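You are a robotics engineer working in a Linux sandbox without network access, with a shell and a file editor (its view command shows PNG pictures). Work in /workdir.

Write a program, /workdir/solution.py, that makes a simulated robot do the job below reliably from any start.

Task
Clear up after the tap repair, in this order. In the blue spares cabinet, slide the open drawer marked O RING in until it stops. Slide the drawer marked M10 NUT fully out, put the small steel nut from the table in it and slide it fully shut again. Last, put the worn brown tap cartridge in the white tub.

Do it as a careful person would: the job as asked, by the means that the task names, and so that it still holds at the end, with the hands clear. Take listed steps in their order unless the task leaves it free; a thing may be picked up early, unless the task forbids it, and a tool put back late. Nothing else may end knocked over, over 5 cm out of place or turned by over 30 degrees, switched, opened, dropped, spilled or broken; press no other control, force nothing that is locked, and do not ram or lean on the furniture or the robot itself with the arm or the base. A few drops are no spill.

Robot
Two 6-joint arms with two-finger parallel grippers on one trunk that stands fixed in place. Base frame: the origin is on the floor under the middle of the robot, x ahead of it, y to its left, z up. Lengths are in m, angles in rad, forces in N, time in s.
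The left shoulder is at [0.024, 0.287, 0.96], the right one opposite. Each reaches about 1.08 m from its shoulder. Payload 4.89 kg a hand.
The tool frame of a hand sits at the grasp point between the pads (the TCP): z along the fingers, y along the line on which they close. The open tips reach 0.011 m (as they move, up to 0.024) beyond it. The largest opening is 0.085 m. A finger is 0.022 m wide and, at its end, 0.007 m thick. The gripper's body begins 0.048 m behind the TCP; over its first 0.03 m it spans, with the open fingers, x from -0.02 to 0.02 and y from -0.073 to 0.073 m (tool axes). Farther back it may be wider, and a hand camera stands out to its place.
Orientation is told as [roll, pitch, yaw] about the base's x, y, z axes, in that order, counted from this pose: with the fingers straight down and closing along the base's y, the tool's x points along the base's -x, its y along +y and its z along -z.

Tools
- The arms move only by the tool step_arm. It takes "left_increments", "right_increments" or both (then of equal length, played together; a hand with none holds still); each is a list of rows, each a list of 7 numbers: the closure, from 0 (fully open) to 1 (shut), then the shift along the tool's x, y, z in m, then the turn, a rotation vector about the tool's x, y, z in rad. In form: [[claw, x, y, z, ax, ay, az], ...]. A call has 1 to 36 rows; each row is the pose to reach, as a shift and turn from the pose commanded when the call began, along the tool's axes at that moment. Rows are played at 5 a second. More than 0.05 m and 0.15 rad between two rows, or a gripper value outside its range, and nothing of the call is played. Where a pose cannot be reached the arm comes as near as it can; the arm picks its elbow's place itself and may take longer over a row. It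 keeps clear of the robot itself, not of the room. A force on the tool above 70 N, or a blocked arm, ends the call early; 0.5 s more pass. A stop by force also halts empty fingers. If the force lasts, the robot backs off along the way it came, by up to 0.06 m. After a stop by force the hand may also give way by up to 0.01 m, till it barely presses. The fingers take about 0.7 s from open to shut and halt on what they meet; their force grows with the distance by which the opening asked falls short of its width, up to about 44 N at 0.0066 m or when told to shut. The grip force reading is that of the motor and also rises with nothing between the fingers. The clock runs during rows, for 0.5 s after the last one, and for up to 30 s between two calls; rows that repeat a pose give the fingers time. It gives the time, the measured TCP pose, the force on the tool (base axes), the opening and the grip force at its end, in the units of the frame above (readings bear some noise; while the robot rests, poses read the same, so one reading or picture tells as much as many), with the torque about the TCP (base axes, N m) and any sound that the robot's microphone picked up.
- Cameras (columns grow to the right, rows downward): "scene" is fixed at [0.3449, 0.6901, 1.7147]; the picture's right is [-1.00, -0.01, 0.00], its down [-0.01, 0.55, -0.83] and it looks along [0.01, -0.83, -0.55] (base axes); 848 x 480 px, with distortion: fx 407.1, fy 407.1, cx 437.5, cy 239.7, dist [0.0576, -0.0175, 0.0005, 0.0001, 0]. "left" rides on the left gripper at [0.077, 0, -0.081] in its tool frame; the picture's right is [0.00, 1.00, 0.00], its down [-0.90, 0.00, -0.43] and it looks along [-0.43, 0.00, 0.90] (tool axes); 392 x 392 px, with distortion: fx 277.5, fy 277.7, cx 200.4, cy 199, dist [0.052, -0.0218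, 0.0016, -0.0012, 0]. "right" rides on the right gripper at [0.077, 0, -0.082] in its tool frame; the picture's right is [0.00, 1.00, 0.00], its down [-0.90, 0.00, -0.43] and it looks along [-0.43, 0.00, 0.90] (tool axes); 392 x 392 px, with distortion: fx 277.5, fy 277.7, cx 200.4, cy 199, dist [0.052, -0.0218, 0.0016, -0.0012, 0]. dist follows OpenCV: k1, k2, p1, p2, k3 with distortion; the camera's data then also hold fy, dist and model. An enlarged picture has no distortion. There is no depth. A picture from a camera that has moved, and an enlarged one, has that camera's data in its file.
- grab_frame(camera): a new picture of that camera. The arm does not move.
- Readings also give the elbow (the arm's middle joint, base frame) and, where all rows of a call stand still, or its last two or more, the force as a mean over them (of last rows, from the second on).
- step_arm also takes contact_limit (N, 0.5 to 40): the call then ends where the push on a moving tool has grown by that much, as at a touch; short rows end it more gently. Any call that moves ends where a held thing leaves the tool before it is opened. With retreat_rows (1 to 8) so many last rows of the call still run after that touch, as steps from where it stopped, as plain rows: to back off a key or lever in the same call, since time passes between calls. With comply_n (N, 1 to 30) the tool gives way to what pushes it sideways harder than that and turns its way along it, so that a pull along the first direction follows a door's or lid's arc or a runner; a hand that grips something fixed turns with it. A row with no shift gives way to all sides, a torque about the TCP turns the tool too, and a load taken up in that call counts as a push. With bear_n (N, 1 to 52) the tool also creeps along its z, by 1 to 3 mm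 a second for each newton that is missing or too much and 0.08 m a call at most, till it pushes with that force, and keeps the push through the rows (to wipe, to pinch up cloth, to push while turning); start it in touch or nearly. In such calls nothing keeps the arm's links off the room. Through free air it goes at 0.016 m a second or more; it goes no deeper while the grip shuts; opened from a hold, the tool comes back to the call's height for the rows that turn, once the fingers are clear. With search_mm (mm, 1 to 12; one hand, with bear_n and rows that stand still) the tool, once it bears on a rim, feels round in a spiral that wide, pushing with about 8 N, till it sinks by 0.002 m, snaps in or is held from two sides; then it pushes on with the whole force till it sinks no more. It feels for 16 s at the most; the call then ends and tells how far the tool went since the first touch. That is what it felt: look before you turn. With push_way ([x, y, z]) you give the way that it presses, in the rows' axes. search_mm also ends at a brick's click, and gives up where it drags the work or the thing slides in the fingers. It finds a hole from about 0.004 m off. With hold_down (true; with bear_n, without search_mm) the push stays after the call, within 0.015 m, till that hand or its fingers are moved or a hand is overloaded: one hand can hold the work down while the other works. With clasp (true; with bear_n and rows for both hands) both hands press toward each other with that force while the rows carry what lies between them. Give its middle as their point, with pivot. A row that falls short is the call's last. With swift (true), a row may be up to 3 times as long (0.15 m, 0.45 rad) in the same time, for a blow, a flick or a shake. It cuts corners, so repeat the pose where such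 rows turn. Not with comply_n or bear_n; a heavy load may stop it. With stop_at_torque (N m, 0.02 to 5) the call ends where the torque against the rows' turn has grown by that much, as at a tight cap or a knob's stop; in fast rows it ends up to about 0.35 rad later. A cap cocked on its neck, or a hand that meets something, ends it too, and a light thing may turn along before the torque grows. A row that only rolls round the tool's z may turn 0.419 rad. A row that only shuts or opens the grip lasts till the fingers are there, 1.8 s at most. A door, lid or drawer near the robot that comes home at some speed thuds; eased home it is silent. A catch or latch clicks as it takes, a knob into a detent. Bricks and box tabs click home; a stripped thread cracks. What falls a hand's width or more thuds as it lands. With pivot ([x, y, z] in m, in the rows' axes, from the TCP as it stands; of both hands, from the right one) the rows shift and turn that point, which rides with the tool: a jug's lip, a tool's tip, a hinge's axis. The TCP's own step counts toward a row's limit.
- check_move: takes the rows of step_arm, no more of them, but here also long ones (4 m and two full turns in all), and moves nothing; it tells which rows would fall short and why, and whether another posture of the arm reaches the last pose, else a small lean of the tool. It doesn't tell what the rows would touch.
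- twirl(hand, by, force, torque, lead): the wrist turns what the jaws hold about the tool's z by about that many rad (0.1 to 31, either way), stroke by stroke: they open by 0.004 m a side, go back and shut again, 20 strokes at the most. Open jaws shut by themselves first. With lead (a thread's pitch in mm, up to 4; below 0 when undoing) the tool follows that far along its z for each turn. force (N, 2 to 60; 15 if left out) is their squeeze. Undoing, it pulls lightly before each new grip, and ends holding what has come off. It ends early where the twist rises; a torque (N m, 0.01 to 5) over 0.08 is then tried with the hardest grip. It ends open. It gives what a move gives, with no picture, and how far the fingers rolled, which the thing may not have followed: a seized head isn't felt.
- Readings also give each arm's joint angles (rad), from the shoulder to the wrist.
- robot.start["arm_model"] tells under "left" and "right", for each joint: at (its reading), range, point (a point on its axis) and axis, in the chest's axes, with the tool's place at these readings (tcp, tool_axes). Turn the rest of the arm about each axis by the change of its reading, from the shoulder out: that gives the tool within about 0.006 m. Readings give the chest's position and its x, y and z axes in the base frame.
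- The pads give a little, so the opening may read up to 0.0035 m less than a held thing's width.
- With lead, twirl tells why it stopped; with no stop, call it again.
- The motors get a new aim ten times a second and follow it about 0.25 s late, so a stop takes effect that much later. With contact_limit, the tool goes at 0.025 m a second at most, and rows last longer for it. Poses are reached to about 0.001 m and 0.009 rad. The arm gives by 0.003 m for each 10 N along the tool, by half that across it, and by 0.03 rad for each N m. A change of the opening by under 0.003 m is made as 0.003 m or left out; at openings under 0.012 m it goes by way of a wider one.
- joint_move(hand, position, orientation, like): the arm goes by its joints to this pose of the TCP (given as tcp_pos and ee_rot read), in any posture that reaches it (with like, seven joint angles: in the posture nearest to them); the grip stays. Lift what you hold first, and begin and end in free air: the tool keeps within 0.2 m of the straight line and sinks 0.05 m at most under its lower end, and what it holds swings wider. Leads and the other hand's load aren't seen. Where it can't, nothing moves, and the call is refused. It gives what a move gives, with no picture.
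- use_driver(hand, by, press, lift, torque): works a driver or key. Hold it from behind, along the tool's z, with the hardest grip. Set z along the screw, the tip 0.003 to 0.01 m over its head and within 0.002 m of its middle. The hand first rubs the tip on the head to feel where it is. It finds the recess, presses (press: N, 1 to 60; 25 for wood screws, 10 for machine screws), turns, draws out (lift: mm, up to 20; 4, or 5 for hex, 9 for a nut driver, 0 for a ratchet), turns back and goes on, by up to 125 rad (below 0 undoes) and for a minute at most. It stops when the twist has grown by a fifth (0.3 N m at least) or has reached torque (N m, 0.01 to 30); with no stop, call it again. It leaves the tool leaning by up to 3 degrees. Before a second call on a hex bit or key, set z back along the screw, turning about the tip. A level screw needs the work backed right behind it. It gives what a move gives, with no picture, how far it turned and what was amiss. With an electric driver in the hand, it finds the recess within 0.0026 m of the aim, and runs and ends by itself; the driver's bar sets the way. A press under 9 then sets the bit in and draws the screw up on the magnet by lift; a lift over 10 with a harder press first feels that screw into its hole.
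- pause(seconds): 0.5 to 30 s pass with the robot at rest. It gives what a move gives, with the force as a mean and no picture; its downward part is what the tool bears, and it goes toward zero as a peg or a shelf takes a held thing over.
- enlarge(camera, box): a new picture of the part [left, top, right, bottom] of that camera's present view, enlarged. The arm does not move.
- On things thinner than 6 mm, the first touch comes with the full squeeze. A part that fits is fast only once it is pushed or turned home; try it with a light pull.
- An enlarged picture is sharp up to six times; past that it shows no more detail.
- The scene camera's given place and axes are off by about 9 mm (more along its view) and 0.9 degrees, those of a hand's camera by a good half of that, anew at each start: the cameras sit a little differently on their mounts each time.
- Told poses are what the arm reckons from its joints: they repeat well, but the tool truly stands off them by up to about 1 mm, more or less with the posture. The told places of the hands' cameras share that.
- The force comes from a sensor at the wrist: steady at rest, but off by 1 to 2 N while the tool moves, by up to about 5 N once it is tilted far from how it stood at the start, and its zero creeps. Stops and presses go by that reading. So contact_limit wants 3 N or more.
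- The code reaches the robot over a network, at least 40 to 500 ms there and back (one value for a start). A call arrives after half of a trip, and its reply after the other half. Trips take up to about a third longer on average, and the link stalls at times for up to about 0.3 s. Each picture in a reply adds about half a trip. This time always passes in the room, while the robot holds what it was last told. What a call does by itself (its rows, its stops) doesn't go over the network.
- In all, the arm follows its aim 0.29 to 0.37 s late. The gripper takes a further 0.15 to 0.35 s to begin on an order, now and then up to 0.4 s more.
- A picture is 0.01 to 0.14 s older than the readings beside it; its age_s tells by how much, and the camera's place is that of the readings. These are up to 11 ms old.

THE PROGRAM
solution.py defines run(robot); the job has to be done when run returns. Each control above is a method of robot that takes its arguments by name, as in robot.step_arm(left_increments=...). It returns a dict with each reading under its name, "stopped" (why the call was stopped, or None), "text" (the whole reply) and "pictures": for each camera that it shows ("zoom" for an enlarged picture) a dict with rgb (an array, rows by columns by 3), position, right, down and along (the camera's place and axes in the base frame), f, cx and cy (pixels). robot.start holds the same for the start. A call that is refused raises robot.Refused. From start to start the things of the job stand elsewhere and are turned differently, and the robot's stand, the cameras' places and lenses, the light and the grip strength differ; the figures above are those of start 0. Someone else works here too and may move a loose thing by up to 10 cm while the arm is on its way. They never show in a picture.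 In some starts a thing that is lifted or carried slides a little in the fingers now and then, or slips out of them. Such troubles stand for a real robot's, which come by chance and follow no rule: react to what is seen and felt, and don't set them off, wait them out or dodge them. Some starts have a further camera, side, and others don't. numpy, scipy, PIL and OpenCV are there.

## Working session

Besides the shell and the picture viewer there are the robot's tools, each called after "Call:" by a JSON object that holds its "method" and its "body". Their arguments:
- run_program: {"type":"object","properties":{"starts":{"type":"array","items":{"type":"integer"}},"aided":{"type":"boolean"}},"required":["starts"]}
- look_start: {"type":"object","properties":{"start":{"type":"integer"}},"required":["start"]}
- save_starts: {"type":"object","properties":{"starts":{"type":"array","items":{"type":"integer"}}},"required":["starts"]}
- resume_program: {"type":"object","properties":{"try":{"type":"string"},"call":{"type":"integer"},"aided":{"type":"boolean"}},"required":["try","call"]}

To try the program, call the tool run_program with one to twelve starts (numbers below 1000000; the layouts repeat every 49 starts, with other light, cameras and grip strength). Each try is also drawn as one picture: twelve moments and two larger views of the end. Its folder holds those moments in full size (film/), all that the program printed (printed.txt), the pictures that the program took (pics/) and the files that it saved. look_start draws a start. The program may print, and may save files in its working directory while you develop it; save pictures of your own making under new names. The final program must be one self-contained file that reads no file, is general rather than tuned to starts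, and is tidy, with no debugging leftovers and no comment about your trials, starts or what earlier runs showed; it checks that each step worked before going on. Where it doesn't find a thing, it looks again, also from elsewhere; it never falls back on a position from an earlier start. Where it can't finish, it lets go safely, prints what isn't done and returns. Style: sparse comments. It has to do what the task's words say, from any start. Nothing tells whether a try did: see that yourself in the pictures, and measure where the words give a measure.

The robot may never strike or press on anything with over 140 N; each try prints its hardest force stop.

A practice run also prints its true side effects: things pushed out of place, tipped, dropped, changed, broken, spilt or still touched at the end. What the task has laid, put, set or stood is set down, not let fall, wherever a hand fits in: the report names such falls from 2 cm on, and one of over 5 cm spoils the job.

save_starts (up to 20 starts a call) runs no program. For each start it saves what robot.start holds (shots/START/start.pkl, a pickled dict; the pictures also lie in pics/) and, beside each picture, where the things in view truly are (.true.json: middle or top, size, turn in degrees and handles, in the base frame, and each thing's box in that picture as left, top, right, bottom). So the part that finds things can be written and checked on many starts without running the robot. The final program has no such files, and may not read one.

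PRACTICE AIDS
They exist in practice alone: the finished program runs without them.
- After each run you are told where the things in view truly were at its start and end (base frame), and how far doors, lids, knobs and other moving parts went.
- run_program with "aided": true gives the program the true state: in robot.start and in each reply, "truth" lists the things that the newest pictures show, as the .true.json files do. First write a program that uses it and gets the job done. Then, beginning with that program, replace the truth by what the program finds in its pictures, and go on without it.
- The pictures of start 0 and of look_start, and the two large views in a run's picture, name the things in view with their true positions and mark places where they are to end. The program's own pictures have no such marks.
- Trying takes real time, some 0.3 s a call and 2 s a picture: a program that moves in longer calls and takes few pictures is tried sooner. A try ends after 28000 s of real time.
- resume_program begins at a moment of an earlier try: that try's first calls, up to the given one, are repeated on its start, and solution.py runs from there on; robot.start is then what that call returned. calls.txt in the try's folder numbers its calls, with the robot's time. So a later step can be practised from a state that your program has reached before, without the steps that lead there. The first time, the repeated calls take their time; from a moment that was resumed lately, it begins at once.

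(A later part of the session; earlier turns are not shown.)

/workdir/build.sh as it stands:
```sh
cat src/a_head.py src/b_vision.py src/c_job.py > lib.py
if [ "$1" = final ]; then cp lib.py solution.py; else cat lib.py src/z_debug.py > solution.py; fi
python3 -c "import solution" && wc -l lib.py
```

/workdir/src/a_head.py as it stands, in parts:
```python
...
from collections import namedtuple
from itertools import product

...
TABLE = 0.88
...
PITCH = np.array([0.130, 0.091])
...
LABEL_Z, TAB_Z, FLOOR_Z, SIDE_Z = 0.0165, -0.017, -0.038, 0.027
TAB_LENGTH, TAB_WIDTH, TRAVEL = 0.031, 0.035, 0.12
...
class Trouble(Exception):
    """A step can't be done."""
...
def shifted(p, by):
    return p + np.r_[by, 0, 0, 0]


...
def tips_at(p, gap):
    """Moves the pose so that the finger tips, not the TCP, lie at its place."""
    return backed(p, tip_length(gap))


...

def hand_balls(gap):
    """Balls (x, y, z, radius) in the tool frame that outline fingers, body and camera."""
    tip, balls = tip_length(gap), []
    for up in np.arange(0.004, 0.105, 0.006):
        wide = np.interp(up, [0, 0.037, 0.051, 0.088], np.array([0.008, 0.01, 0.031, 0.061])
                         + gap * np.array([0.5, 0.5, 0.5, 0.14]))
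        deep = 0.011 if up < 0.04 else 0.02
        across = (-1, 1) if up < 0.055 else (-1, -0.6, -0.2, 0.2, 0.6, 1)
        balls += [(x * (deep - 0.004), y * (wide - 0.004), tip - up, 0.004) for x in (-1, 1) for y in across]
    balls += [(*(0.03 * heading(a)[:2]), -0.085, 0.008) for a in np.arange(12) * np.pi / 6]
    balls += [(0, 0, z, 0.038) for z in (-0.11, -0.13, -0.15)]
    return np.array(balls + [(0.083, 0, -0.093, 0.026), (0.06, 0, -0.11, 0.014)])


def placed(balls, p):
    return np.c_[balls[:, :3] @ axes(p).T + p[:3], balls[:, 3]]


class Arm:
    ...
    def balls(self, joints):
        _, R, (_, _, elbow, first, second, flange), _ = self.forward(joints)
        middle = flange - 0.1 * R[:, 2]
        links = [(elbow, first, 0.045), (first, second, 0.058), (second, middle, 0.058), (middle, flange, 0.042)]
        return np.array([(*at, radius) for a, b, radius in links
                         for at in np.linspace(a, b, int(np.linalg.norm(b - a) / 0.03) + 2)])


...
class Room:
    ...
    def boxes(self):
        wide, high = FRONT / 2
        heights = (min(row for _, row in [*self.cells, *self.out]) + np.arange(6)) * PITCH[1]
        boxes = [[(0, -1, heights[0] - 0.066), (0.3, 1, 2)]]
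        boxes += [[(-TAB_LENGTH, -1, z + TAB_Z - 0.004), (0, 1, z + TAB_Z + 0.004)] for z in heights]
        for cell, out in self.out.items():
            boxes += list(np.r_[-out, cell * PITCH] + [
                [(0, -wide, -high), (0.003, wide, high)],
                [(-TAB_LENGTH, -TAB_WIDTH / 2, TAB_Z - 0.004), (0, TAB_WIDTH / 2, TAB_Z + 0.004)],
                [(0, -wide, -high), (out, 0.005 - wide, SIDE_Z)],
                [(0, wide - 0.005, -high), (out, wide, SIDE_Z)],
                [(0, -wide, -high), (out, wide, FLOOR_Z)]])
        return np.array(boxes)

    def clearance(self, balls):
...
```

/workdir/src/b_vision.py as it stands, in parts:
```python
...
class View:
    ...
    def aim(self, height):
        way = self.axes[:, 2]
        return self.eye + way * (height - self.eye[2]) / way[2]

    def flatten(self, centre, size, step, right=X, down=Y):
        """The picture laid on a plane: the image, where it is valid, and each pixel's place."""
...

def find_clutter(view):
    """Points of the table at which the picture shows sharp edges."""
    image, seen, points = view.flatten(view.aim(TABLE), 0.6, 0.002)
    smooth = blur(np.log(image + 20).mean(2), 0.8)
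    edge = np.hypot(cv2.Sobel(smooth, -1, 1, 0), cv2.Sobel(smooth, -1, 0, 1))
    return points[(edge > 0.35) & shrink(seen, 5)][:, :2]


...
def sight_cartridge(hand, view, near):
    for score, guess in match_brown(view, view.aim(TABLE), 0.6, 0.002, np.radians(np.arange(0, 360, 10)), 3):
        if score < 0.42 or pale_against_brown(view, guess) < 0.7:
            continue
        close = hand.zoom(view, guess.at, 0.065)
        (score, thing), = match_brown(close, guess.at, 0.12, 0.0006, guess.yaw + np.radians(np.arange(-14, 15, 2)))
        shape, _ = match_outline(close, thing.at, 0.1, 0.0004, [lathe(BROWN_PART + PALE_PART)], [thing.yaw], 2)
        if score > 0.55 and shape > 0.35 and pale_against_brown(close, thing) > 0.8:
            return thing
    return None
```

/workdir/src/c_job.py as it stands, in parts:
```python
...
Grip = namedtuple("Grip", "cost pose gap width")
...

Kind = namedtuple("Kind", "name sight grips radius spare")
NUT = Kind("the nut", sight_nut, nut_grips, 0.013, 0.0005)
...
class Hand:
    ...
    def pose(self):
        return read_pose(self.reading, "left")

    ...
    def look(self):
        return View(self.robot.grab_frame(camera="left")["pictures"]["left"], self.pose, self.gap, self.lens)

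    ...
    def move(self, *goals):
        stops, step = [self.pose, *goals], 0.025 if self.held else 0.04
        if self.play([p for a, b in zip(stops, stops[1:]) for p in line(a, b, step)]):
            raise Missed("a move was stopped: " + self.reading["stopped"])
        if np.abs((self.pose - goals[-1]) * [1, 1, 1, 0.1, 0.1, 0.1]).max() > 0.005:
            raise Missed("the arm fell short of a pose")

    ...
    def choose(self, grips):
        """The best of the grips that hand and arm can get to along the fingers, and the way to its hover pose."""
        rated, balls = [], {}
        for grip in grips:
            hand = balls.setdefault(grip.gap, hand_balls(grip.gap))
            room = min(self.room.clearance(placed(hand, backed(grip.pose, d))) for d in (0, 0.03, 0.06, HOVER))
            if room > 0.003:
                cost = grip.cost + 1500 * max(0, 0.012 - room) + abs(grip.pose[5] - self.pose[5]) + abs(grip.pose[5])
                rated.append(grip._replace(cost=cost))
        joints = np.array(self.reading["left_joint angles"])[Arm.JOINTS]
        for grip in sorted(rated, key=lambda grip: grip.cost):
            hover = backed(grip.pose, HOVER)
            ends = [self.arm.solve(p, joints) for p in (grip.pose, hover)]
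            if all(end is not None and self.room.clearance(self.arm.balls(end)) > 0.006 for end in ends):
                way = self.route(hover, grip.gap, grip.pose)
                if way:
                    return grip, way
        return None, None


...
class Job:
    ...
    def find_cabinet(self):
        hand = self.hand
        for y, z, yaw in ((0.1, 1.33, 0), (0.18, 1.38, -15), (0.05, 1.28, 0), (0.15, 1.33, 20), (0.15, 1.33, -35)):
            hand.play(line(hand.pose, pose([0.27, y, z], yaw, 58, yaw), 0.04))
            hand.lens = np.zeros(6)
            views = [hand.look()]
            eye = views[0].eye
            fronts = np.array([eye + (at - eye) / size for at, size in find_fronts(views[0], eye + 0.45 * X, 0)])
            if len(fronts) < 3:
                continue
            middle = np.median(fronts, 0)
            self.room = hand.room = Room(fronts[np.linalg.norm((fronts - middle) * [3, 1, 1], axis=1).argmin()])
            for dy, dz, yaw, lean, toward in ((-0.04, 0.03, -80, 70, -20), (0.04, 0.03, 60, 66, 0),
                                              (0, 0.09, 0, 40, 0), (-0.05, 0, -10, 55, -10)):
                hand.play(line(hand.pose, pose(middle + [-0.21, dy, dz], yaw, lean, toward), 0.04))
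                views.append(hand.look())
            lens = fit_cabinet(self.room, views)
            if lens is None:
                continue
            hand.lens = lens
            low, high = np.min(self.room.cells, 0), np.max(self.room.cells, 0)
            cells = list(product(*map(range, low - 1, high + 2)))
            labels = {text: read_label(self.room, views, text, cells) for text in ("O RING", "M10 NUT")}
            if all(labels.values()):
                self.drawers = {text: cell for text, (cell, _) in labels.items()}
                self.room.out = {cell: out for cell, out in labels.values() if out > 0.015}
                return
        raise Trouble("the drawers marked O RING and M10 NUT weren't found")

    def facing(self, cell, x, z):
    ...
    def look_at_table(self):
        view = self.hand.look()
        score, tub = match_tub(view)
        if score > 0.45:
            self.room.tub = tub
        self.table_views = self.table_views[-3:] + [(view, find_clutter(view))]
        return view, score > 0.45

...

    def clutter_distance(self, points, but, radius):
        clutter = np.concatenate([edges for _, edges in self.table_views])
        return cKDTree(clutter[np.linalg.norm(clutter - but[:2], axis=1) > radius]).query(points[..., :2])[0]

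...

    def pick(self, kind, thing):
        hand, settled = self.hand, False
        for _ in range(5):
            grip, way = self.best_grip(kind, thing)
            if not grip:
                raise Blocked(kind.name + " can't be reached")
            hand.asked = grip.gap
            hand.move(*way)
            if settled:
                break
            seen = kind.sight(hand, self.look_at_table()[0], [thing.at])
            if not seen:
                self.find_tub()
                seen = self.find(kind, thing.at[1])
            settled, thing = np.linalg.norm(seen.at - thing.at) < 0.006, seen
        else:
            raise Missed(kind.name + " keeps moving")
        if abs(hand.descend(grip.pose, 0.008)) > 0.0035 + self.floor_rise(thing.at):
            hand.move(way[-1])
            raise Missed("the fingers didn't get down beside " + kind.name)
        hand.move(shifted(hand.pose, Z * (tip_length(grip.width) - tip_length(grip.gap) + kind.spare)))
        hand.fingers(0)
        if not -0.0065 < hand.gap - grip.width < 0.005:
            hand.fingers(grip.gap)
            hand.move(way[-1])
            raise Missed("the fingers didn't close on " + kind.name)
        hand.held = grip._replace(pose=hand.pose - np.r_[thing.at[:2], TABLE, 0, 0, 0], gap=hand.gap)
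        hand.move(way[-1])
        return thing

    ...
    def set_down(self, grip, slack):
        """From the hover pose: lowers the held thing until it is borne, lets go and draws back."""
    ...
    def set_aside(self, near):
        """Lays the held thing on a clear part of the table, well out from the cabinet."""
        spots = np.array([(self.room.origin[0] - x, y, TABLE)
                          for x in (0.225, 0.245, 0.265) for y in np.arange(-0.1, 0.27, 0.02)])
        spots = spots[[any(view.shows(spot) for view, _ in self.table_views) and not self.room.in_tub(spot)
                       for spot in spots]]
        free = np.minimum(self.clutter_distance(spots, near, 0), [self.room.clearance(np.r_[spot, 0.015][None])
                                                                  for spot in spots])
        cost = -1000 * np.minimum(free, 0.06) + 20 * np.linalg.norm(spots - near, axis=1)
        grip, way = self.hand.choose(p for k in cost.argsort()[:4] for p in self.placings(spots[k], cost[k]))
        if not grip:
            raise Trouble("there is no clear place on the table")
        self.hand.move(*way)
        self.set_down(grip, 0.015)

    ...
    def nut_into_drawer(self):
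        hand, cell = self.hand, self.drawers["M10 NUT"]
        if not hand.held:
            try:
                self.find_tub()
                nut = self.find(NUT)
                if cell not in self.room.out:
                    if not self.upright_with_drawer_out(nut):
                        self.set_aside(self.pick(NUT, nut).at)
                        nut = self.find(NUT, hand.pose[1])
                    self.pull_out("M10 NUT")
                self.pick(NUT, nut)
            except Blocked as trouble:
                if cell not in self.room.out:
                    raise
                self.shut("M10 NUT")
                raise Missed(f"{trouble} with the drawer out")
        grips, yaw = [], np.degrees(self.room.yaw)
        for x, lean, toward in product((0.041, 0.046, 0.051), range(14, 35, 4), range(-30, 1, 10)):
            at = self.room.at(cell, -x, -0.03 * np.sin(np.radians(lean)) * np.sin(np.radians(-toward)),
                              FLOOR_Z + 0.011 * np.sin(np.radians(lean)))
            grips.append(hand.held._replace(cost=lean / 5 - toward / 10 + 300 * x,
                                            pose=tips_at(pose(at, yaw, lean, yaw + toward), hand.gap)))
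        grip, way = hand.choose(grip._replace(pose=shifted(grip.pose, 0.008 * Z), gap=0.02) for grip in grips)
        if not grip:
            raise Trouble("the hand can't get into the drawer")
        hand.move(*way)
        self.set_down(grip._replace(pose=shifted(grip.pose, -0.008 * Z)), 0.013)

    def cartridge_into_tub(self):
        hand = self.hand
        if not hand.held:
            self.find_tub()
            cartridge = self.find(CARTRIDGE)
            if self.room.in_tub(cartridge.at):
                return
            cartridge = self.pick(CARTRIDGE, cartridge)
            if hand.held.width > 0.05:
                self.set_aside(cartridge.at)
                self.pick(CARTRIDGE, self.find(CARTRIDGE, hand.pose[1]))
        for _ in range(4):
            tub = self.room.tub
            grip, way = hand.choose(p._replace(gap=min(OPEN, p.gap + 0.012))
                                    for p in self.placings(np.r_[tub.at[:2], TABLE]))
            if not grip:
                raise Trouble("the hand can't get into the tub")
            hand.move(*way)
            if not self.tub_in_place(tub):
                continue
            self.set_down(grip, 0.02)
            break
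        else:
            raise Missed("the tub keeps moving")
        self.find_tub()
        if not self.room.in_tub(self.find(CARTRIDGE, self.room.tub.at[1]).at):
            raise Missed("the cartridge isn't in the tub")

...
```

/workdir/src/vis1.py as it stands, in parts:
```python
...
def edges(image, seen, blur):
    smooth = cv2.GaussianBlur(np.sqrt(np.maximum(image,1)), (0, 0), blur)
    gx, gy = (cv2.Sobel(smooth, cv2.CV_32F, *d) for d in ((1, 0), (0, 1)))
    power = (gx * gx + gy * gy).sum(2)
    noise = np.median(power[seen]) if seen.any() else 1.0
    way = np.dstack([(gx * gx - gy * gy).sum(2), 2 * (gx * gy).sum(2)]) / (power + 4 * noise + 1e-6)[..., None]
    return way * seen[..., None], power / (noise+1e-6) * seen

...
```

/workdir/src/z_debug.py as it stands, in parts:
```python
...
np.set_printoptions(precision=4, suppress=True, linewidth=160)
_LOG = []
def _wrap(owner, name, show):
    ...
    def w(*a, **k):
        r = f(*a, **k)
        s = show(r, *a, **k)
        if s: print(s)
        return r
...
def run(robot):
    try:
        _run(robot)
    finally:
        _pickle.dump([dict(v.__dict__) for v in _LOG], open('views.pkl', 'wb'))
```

Call:
{"method": "run_program", "body": {"starts": [50,66]}}

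```text
start 50: the program ran to its end; ended at 164 s after 90 calls; force stops 0; side effects: none; picture: runs/007_start50/film.png
truly, at the start (base frame, m): O ring drawer middle [0.549, 0.15, 1.133], slid to 0.12 (shut 0.0, open 0.12); M10 nut drawer middle [0.669, 0.02, 1.224], slid to 0.0 (shut 0.0, open 0.12); steel nut middle [0.299, 0.144, 0.882], turned -71.0 degrees; worn tap cartridge middle [0.464, 0.136, 0.891], turned -163.0 degrees; food tub middle [0.426, -0.088, 0.912], turned 101.0 degrees; table foot drawer middle [0.669, -0.11, 1.406], slid to 0.0 (shut 0.0, open 0.12); rack clip drawer middle [0.669, 0.02, 1.406], slid to 0.0 (shut 0.0, open 0.12); spray rose drawer middle [0.669, -0.11, 1.315], slid to 0.0 (shut 0.0, open 0.12); wall plug drawer middle [0.669, 0.15, 1.406], slid to 0.0 (shut 0.0, open 0.12); 13 A fuse drawer middle [0.669, 0.28, 1.406], slid to 0.0 (shut 0.0, open 0.12); rinse jet drawer middle [0.669, 0.02, 1.315], slid to 0.0 (shut 0.0, open 0.12); wash jet drawer middle [0.669, 0.15, 1.315], slid to 0.0 (shut 0.0, open 0.12); cold cartridge drawer middle [0.669, 0.28, 1.315], slid to 0.0 (shut 0.0, open 0.12); gland nut drawer middle [0.669, -0.11, 1.224], slid to 0.0 (shut 0.0, open 0.12); 13 A fuse middle [0.714, 0.247, 1.389], turned -84.0 degrees; cold tap cartridge middle [0.685, 0.251, 1.306], turned 0.0 degrees
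truly, at the end (base frame, m): O ring drawer middle [0.669, 0.15, 1.133], slid to -0.0 (shut 0.0, open 0.12); M10 nut drawer middle [0.669, 0.02, 1.224], slid to -0.0 (shut 0.0, open 0.12); steel nut middle [0.678, 0.019, 1.209], turned -63.0 degrees; worn tap cartridge middle [0.425, -0.087, 0.895], turned -178.0 degrees; food tub middle [0.426, -0.088, 0.912], turned 101.0 degrees; M8 nut drawer middle [0.669, 0.15, 1.224], slid to 0.0 (shut 0.0, open 0.12); O ring seal middle [0.666, 0.15, 1.114], turned -141.0 degrees; adjustable spanner middle [0.45, 0.3, 0.888], turned -96.0 degrees; wash jet drawer middle [0.669, 0.15, 1.315], slid to 0.0 (shut 0.0, open 0.12); M6 nut drawer middle [0.669, 0.28, 1.224], slid to 0.0 (shut 0.0, open 0.12); hose washer drawer middle [0.669, 0.28, 1.133], slid to 0.0 (shut 0.0, open 0.12); fibre washer drawer middle [0.669, 0.02, 1.133], slid to 0.0 (shut 0.0, open 0.12); O ring seal middle [0.712, 0.12, 1.114], turned -121.0 degrees; O ring seal middle [0.715, 0.148, 1.114], turned -136.0 degrees; cold cartridge drawer middle [0.669, 0.28, 1.315], slid to 0.0 (shut 0.0, open 0.12); rinse jet drawer middle [0.669, 0.02, 1.315], slid to 0.0 (shut 0.0, open 0.12)
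truly, parts that move: O ring drawer slides from 0 (shut) to 120 (open) mm: 120 at the start, -0 to 120 on the way, -0 at the end; M10 nut drawer slides from 0 (shut) to 120 (open) mm: 0 at the start, 0 to 120 on the way, -0 at the end; table foot drawer slides from 0 (shut) to 120 (open) mm: 0 at the start, 0 to 0 on the way, 0 at the end; rack clip drawer slides from 0 (shut) to 120 (open) mm: 0 at the start, 0 to 0 on the way, 0 at the end; spray rose drawer slides from 0 (shut) to 120 (open) mm: 0 at the start, 0 to 0 on the way, 0 at the end; wall plug drawer slides from 0 (shut) to 120 (open) mm: 0 at the start, 0 to 0 on the way, 0 at the end; 13 A fuse drawer slides from 0 (shut) to 120 (open) mm: 0 at the start, 0 to 0 on the way, 0 at the end; rinse jet drawer slides from 0 (shut) to 120 (open) mm: 0 at the start, 0 to 0 on the way, 0 at the end
  #8 tub 0.17 [0.2806 0.1224] 89
  #9 nut 0.85 [0.301  0.1443] 20
[68] choose [0.301  0.1443 0.9039] [0. 0. 0.] gap 0.028 cost 6.2 via 1
[76] feel False err [ 0.4 -0.3  0.1] F [-0.2, -0.4, 0.6] gap 0.0276 
[78] feel True err [ 0.  -0.3  7.9] F [-0.7, -0.5, 0.8] gap 0.0276 stopped in row 10 (left hand): the force on the tool changed
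[78] descend 0.9
[81] fingers 0.000 -> 0.0112
[83] choose [0.5551 0.0191 1.239 ] [  0. -14.   0.] gap 0.02 cost 23.1 via 3
[94] feel False err [-0.5  0.1  0.2] F [0.3, -0.4, 0.7] gap 0.0112 
[97] feel True err [-2.2  0.1 14.2] F [0.0, -0.3, 1.1] gap 0.0112 stopped in row 10 (left hand): the force on the tool changed
[97] descend 7.2
[98] fingers 0.023 -> 0.0232
[100] == nut_into_drawer None out {(0, 0): np.float64(0.11993425911191663)}
[112] feel False err [-0.3  0.2 -0.3] F [-0.5, -3.6, 1.2] gap 0.0139 
[115] feel True err [-11.9   0.2  -0.1] F [-0.9, -2.6, 0.9] gap 0.0144 stopped in row 12 (left hand): the force on the tool changed
[116] == shut None out {}
  #10 tub 0.73 [ 0.4265 -0.0885] 101
  #11 tub 0.38 [ 0.4265 -0.0873] 101
  #11 brown 0.70 [0.4659 0.1353] 200 pale 1.44 | 0.62 [ 0.7259 -0.0927] 90 pale 1.12 | 0.51 [ 0.7239 -0.1327] 270 pale 0.84
  #12 brown 0.73 [0.4665 0.1365] 196 pale 1.43
    shape 0.53
[122] choose [0.4627 0.1354 0.9029] [ 0.  0. 16.] gap 0.038 cost 0.6 via 1
  #13 tub 0.10 [0.5391 0.0569] 180
  #13 brown 0.68 [0.4658 0.1356] 200 pale 1.58 | 0.43 [0.5038 0.1496] 20 pale 1.07
  #14 brown 0.77 [0.4658 0.1368] 196 pale 1.72
    shape 0.64
[125] choose [0.462  0.1357 0.9029] [ 0.  0. 16.] gap 0.038 cost 0.3 via 1
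[133] feel False err [-0.1  0.9 -0. ] F [-0.5, -0.3, 0.7] gap 0.0384 
[136] feel True err [0.5 0.9 7.4] F [-0.1, 0.1, 0.7] gap 0.0384 stopped in row 11 (left hand): the force on the tool changed
[136] descend 0.4
[139] fingers 0.000 -> 0.0199
[141] choose [ 0.4227 -0.0883  0.9068] [ 0. -0.  1.] gap 0.0319 cost 0.3 via 1
  #15 tub 0.55 [ 0.4265 -0.0881] 101
[149] feel False err [ 0.4  0.2 -0.2] F [-0.3, 0.4, -0.3] gap 0.0199 
[153] feel True err [ 0.5  0.1 12.4] F [0.3, 0.4, 0.4] gap 0.0199 stopped in row 17 (left hand): the force on the tool changed
[153] descend 5.4
[155] fingers 0.032 -> 0.0319
  #16 tub 0.74 [ 0.4263 -0.089 ] 101
  #17 tub 0.75 [ 0.4265 -0.0891] 101
  #17 brown 0.72 [ 0.4282 -0.0875] 180 pale 1.46 | 0.65 [ 0.7262 -0.1115] 270 pale 0.76 | 0.57 [ 0.7242 -0.0715] 90 pale 0.78
  #18 brown 0.83 [ 0.43   -0.0875] 182 pale 1.47
    shape 0.64
[160] == cartridge_into_tub None out {}

start 66: the program ran to its end; ended at 240 s after 132 calls; force stops 0; side effects: none; picture: runs/007_start66/film.png
truly, at the start (base frame, m): O ring drawer middle [0.549, 0.15, 1.133], slid to 0.12 (shut 0.0, open 0.12); M10 nut drawer middle [0.669, 0.02, 1.224], slid to 0.0 (shut 0.0, open 0.12); steel nut middle [0.487, 0.034, 0.882], turned 87.0 degrees; worn tap cartridge middle [0.418, 0.013, 0.891], turned -179.0 degrees; food tub middle [0.398, -0.086, 0.912], turned 2.0 degrees; table foot drawer middle [0.669, -0.11, 1.406], slid to 0.0 (shut 0.0, open 0.12); wall plug drawer middle [0.669, 0.15, 1.406], slid to 0.0 (shut 0.0, open 0.12); rack clip drawer middle [0.669, 0.02, 1.406], slid to 0.0 (shut 0.0, open 0.12); spray rose drawer middle [0.669, -0.11, 1.315], slid to 0.0 (shut 0.0, open 0.12); 13 A fuse drawer middle [0.669, 0.28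, 1.406], slid to 0.0 (shut 0.0, open 0.12); wash jet drawer middle [0.669, 0.15, 1.315], slid to 0.0 (shut 0.0, open 0.12); rinse jet drawer middle [0.669, 0.02, 1.315], slid to 0.0 (shut 0.0, open 0.12); wall plug middle [0.715, 0.122, 1.389], turned -86.0 degrees; cold cartridge drawer middle [0.669, 0.28, 1.315], slid to 0.0 (shut 0.0, open 0.12); 13 A fuse middle [0.714, 0.247, 1.389], turned -84.0 degrees; cold tap cartridge middle [0.685, 0.251, 1.306], turned 0.0 degrees
truly, at the end (base frame, m): O ring drawer middle [0.669, 0.15, 1.133], slid to -0.0 (shut 0.0, open 0.12); M10 nut drawer middle [0.669, 0.02, 1.224], slid to -0.0 (shut 0.0, open 0.12); worn tap cartridge middle [0.396, -0.086, 0.895], turned -179.0 degrees; food tub middle [0.398, -0.086, 0.912], turned 2.0 degrees; O ring seal middle [0.662, 0.181, 1.114], turned -144.0 degrees; M8 nut drawer middle [0.669, 0.15, 1.224], slid to 0.0 (shut 0.0, open 0.12); adjustable spanner middle [0.45, 0.3, 0.888], turned -96.0 degrees; wash jet drawer middle [0.669, 0.15, 1.315], slid to 0.0 (shut 0.0, open 0.12); M6 nut drawer middle [0.669, 0.28, 1.224], slid to 0.0 (shut 0.0, open 0.12); fibre washer drawer middle [0.669, 0.02, 1.133], slid to 0.0 (shut 0.0, open 0.12); hose washer drawer middle [0.669, 0.28, 1.133], slid to 0.0 (shut 0.0, open 0.12); M6 nut middle [0.665, 0.307, 1.206], turned -164.0 degrees; rinse jet drawer middle [0.669, 0.02, 1.315], slid to 0.0 (shut 0.0, open 0.12); cold cartridge drawer middle [0.669, 0.28, 1.315], slid to 0.0 (shut 0.0, open 0.12); O ring seal middle [0.715, 0.177, 1.114], turned -8.0 degrees; cold tap cartridge middle [0.685, 0.251, 1.306], turned 0.0 degrees
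truly, parts that move: O ring drawer slides from 0 (shut) to 120 (open) mm: 120 at the start, -0 to 120 on the way, -0 at the end; M10 nut drawer slides from 0 (shut) to 120 (open) mm: 0 at the start, 0 to 120 on the way, -0 at the end; table foot drawer slides from 0 (shut) to 120 (open) mm: 0 at the start, 0 to 0 on the way, 0 at the end; wall plug drawer slides from 0 (shut) to 120 (open) mm: 0 at the start, 0 to 0 on the way, 0 at the end; rack clip drawer slides from 0 (shut) to 120 (open) mm: 0 at the start, 0 to 0 on the way, 0 at the end; spray rose drawer slides from 0 (shut) to 120 (open) mm: 0 at the start, 0 to 0 on the way, 0 at the end; 13 A fuse drawer slides from 0 (shut) to 120 (open) mm: 0 at the start, 0 to 0 on the way, 0 at the end; wash jet drawer slides from 0 (shut) to 120 (open) mm: 0 at the start, 0 to 0 on the way, 0 at the end
.0847] 2
  #15 brown 0.58 [0.4186 0.0141] 180 pale 1.79 | 0.56 [ 0.7226 -0.0879] 100 pale 1.29 | 0.41 [ 0.7246 -0.1279] 270 pale 0.76
  #16 brown 0.76 [0.4192 0.0129] 182 pale 1.66
    shape 0.74
[158] choose [0.4192 0.0137 0.8936] [-16.  -1. -88.] gap 0.0854 cost 98.9 via 1
  #17 tub 0.42 [ 0.3981 -0.0867] 2
  #17 brown 0.71 [0.4165 0.0129] 180 pale 2.24
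  #18 brown 0.79 [0.4183 0.0117] 182 pale 2.19
    shape 0.38
[164] choose [0.4183 0.0125 0.8936] [-16.  -1. -88.] gap 0.0854 cost 99.3 via 1
[171] feel False err [-0.2 -0.4  1. ] F [-0.9, -0.5, 0.3] gap 0.0853 
[174] feel True err [0.1 1.1 7. ] F [-1.1, -0.1, 0.7] gap 0.0853 stopped in row 12 (left hand): the force on the tool changed
[174] descend -0.0
[178] fingers 0.000 -> 0.078
[179] choose [0.3457 0.1619 0.8982] [-15.  -4. -73.] gap 0.078 cost -55.2 via 1
[186] feel False err [0.  0.7 0.6] F [-0.9, -0.1, -1.0] gap 0.078 
[191] feel True err [-0.6  2.   7.2] F [-0.4, -0.7, -0.9] gap 0.078 stopped in row 18 (left hand): the force on the tool changed
[191] descend 0.2
[192] fingers 0.085 -> 0.0853
[194] == set_aside None out {}
  #19 tub 0.27 [0.3506 0.3297] 88
  #19 brown 0.70 [0.3449 0.1626] 200 pale 2.06 | 0.64 [0.3429 0.3726] 270 pale 0.72 | 0.42 [0.3849 0.1706] 10 pale 1.41
  #20 brown 0.82 [0.3455 0.1638] 196 pale 2.07
    shape 0.64
[197] choose [0.3416 0.1627 0.9029] [ 0.  0. 16.] gap 0.038 cost 0.6 via 1
  #21 tub 0.14 [0.1965 0.1631] 90
  #21 brown 0.69 [0.3462 0.1633] 200 pale 1.57
  #22 brown 0.80 [0.3468 0.1645] 196 pale 1.66
    shape 0.73
[201] choose [0.3429 0.1634 0.9029] [ 0.  0. 16.] gap 0.038 cost 0.3 via 1
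[209] feel False err [0.6 0.4 0.3] F [-1.2, -0.5, 0.5] gap 0.0384 
[211] feel True err [0.3 0.4 7. ] F [-0.4, -0.7, 0.2] gap 0.0384 stopped in row 11 (left hand): the force on the tool changed
[211] descend -0.0
[214] fingers 0.000 -> 0.02
[216] choose [ 0.394  -0.0859  0.9058] [-0. -0.  1.] gap 0.032 cost 0.5 via 1
  #23 tub 0.46 [ 0.3972 -0.0867] 1
[224] feel False err [0.4 0.1 0.3] F [-0.9, -0.4, 0.3] gap 0.02 
[228] feel True err [ 0.6  0.3 14.8] F [-0.6, -0.6, 0.6] gap 0.02 stopped in row 17 (left hand): the force on the tool changed
[228] descend 7.8
[230] fingers 0.032 -> 0.032
  #24 tub 0.69 [ 0.3976 -0.0858] 2
  #25 tub 0.69 [ 0.3973 -0.0865] 2
  #25 brown 0.77 [ 0.3976 -0.0856] 180 pale 1.54 | 0.64 [ 0.7236 -0.0736] 90 pale 0.81 | 0.56 [ 0.7256 -0.1136] 270 pale 0.83
  #26 brown 0.86 [ 0.3988 -0.0856] 182 pale 1.51
    shape 0.65
[236] == cartridge_into_tub None out {}
```

View /workdir/runs/007_start66/film.png

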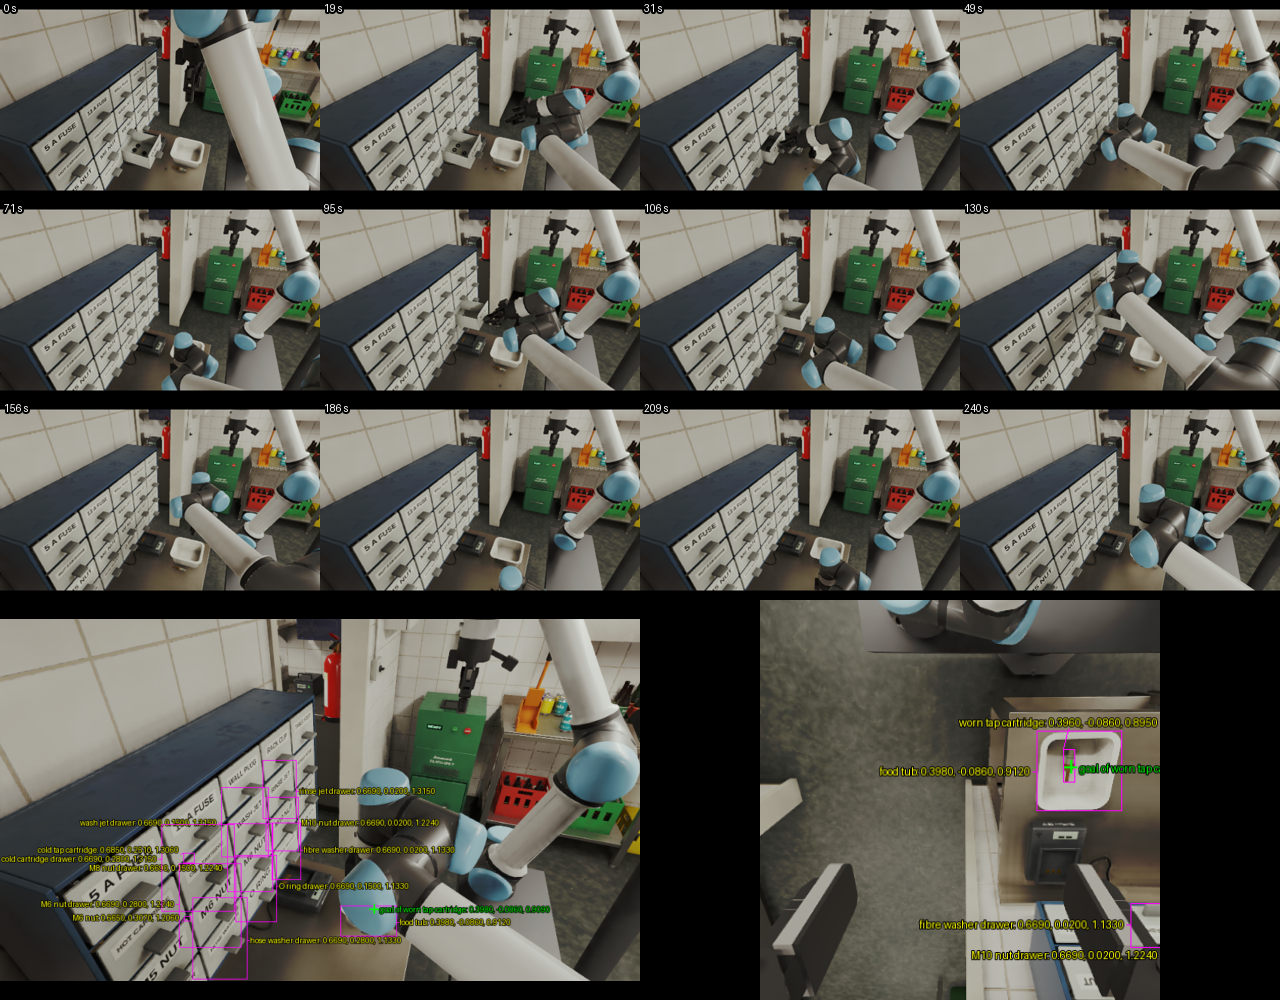

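```bash
cd /workdir; head -42 runs/007_start66/printed.txt | cut -c1-170; ls runs/007_start66
```

```text
cabinet [0.6108 0.0205 1.2414] yaw 0.02 cells 10 lens [-0.0033 -0.0029  0.0065 -0.0026 -0.005   0.0052]
label O RING ((1, -1), np.float64(0.116)) [0.6107 0.1505 1.1504]
label M10 NUT ((0, 0), np.float64(0.008)) [0.6108 0.0205 1.2414]
[33] feel False err [ 0.4 -0.3  0.2] F [1.3, 1.4, -1.9] gap 0.014 
[36] feel True err [-10.7   0.1   0.7] F [0.1, 1.5, -1.8] gap 0.014 stopped in row 12 (left hand): the force on the tool changed
[38] == shut None out {}
  #5 tub 0.69 [ 0.398  -0.0863] 2
  #6 tub 0.38 [ 0.3977 -0.0846] 2
  #7 nut 0.78 [0.4876 0.0343] 55
[44] choose [0.486  0.0387 0.9063] [-23.  -8. -70.] gap 0.028 cost 35.4 via 1
[44] == upright_with_drawer_out False out {}
[44] choose [0.4876 0.0343 0.9039] [ 0.  0. 60.] gap 0.028 cost 10.9 via 1
  #8 tub 0.16 [ 0.4165 -0.0794] 91
  #9 nut 0.81 [0.487  0.0347] 55
[48] choose [0.487  0.0347 0.9039] [ 0.  0. 70.] gap 0.028 cost 10.4 via 1
[56] feel False err [-0.2  0.3  0.4] F [-0.2, -0.6, 0.4] gap 0.0284 
[59] feel True err [-0.   0.   6.9] F [-0.4, -0.5, 0.8] gap 0.0284 stopped in row 11 (left hand): the force on the tool changed
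[59] descend -0.1
[62] fingers 0.000 -> 0.0112
[64] choose [0.3859 0.1    0.9047] [ 0.  0. 25.] gap 0.0112 cost -56.4 via 1
[71] feel False err [ 0.  -0.  -0.5] F [-0.5, -0.6, 0.1] gap 0.0112 
[75] feel True err [-0.  -0.2  7.1] F [-0.5, -0.3, 0.8] gap 0.0112 stopped in row 18 (left hand): the force on the tool changed
[75] descend 0.1
[77] fingers 0.023 -> 0.0232
[79] == set_aside None out {}
  #10 tub 0.38 [ 0.3976 -0.0845] 2
  #11 nut 0.80 [0.3865 0.0999] 20
[88] feel False err [-0.1 -0.7  0.1] F [0.9, 1.4, -1.3] gap 0.0604 
[89] fingers 0.000 -> 0.032
[95] feel False err [-0.2 -0.3 -0.1] F [2.3, -2.8, -1.4] gap 0.032 
[98] feel True err [29.6 -0.2 -0.2] F [2.7, 0.6, -1.2] gap 0.032 stopped in row 12 (left hand): the force on the tool changed
[100] fingers 0.060 -> 0.0596
[101] == pull_out None out {(0, 0): 0.12}
[101] choose [0.3865 0.0999 0.9039] [  0.   0. -40.] gap 0.028 cost 1.4 via 1
  #12 tub 0.17 [0.3771 0.107 ] 89
  #13 nut 0.79 [0.3865 0.0993] 20
[105] choose [0.3865 0.0993 0.9039] [  0.   0. -40.] gap 0.028 cost 5.4 via 1
[112] feel False err [ 0.4 -0.5  0.4] F [-0.6, -0.4, 0.3] gap 0.0276 
[115] feel True err [ 0.2 -0.4  6.7] F [-0.7, 0.0, 0.1] gap 0.0276 stopped in row 11 (left hand): the force on the tool changed
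[115] descend -0.3
[118] fingers 0.000 -> 0.012
[120] choose [0.5539 0.0205 1.2379] [  0. -14.   0.] gap 0.02 cost 23.8 via 3
calls.txt
film
film.png
pics
printed.txt
solution.py
views.pkl
```

```bash
cd /workdir; python3 - <<'E'
import re
p='src/b_vision.py'; s=open(p).read()
s=s.replace('''def find_clutter(view):
    """Points of the table at which the picture shows sharp edges."""
    image, seen, points = view.flatten(view.aim(TABLE), 0.6, 0.002)''','''def find_clutter(view, height):
    """Points of a level plane at which the picture shows sharp edges."""
    image, seen, points = view.flatten(view.aim(height), 0.6, 0.002)''')
s=s.replace("np.radians(np.arange(0, 360, 10)), 3):","np.radians(np.arange(0, 360, 10)), 4):")
open(p,'w').write(s)
p='src/c_job.py'; s=open(p).read()
s=s.replace("find_clutter(view))]","find_clutter(view, TABLE))]")
a=s.index("        grips, yaw = [], np.degrees(self.room.yaw)"); b=s.index("    def cartridge_into_tub")
s=s[:a]+'''        floor, grips = self.room.at(cell, z=FLOOR_Z)[2], list(self.drawer_placings(cell))
        for looked in (False, True):
            grip, way = hand.choose(grips)
            if not grip:
                raise Trouble("the hand can't get into the drawer")
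            hand.move(*way)
            if not looked:
                grips = uncrowded(grips, find_clutter(hand.look(), floor + 0.003), floor + 0.017)
        self.set_down(grip._replace(pose=shifted(grip.pose, -0.008 * Z)), 0.013)

    def drawer_placings(self, cell):
        """Poses with the finger tips 8 mm over the drawer's floor, leaning away from the cabinet."""
        yaw = np.degrees(self.room.yaw)
        for x, lean in product(np.arange(0.03, 0.09, 0.003), range(2, 35, 4)):
            at = self.room.at(cell, -x, 0, FLOOR_Z + 0.008 + 0.011 * np.sin(np.radians(lean)))
            yield Grip(abs(lean - 22) / 4, tips_at(pose(at, yaw, lean, yaw), 0.02), 0.02, self.hand.gap)

'''+s[b:]
a=s.index("    def clutter_distance"); b=s.index("    def pick(")
s=s[:a]+'''    def clutter(self):
        return np.concatenate([edges for _, edges in self.table_views])

    def best_grip(self, kind, thing):
        clutter = self.clutter()
        others = clutter[np.linalg.norm(clutter - thing.at[:2], axis=1) > kind.radius]
        return self.hand.choose(uncrowded(kind.grips(thing), others, TABLE + 0.015))

'''+s[b:]
s=s.replace('''        free = np.minimum(self.clutter_distance(spots, near, 0), [self.room.clearance(np.r_[spot, 0.015][None])
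                                                                  for spot in spots])
''','''        free = np.minimum(distances(self.clutter(), spots),
                          [self.room.clearance(np.r_[spot, 0.015][None]) for spot in spots])
''')
s=s.replace('''Kind = namedtuple(''','''def distances(clutter, points):
    return cKDTree(clutter).query(points[..., :2])[0]


def uncrowded(grips, clutter, top):
    """Adds to each grip's cost where the parts of the fingers below `top` come close to clutter."""
    grips = list(grips)
    pads = np.array([placed(hand_balls(grip.gap)[:8], grip.pose) for grip in grips])
    free = np.hypot(distances(clutter, pads), np.maximum(0, pads[..., 2] - top)).min(1)
    return [grip._replace(cost=grip.cost + 1500 * max(0, 0.011 - f)) for grip, f in zip(grips, free)]


Kind = namedtuple(''')
s=s.replace('''        rated, balls = [], {}
        for grip in grips:
            hand = balls.setdefault(grip.gap, hand_balls(grip.gap))
''','''        rated = []
        for grip in grips:
            hand = hand_balls(grip.gap)
''')
open(p,'w').write(s)
p='src/a_head.py'; s=open(p).read()
s=s.replace("from itertools import product","from functools import lru_cache\nfrom itertools import product")
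s=s.replace("def hand_balls(gap):","@lru_cache\ndef hand_balls(gap):")
s=s.replace('''        boxes += [[(-TAB_LENGTH, -1, z + TAB_Z - 0.004), (0, 1, z + TAB_Z + 0.004)] for z in heights]
''','''        boxes += [[(-TAB_LENGTH, y - TAB_WIDTH / 2, z + TAB_Z - 0.004), (0, y + TAB_WIDTH / 2, z + TAB_Z + 0.004)]
                  for y, z in (cell * PITCH for cell in self.cells if cell not in self.out)]
''').replace('''        heights = (min(row for _, row in [*self.cells, *self.out]) + np.arange(6)) * PITCH[1]
        boxes = [[(0, -1, heights[0] - 0.066), (0.3, 1, 2)]]
''','''        boxes = [[(0, -1, min(row for _, row in self.cells) * PITCH[1] - 0.066), (0.3, 1, 2)]]
''')
open(p,'w').write(s)
p='src/c_job.py'; s=open(p).read()
s=s.replace('''                self.room.out = {cell: out for cell, out in labels.values() if out > 0.015}
''','''                self.room.out = {cell: out for cell, out in labels.values() if out > 0.015}
                lowest = min(row for _, row in [*self.room.cells, *self.drawers.values()])
                self.room.cells = [cell for cell in cells if cell[1] >= lowest]
''')
open(p,'w').write(s)
p='src/z_debug.py'; s=open(p).read()
s=s.replace("        if s: print(s)","        if s: _TXT.append(s)").replace("_LOG = []","_LOG = []; _TXT = []\n_print = print\ndef print(*a):\n    _TXT.append('PRINT ' + ' '.join(map(str, a))); _print(*a)")
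s=s.replace("        _pickle.dump(","        open('log.txt', 'w').write('\\n'.join(_TXT) + '\\n')\n        _pickle.dump(")
open(p,'w').write(s)
E
sh build.sh; grep -v "^  " runs/007_start66/calls.txt | head -5 | cut -c1-300
```

```text
937 lib.py
1 2.0 s step_arm
2 4.7 s step_arm
3 4.9 s grab_frame
4 8.6 s step_arm
5 8.8 s grab_frame
```

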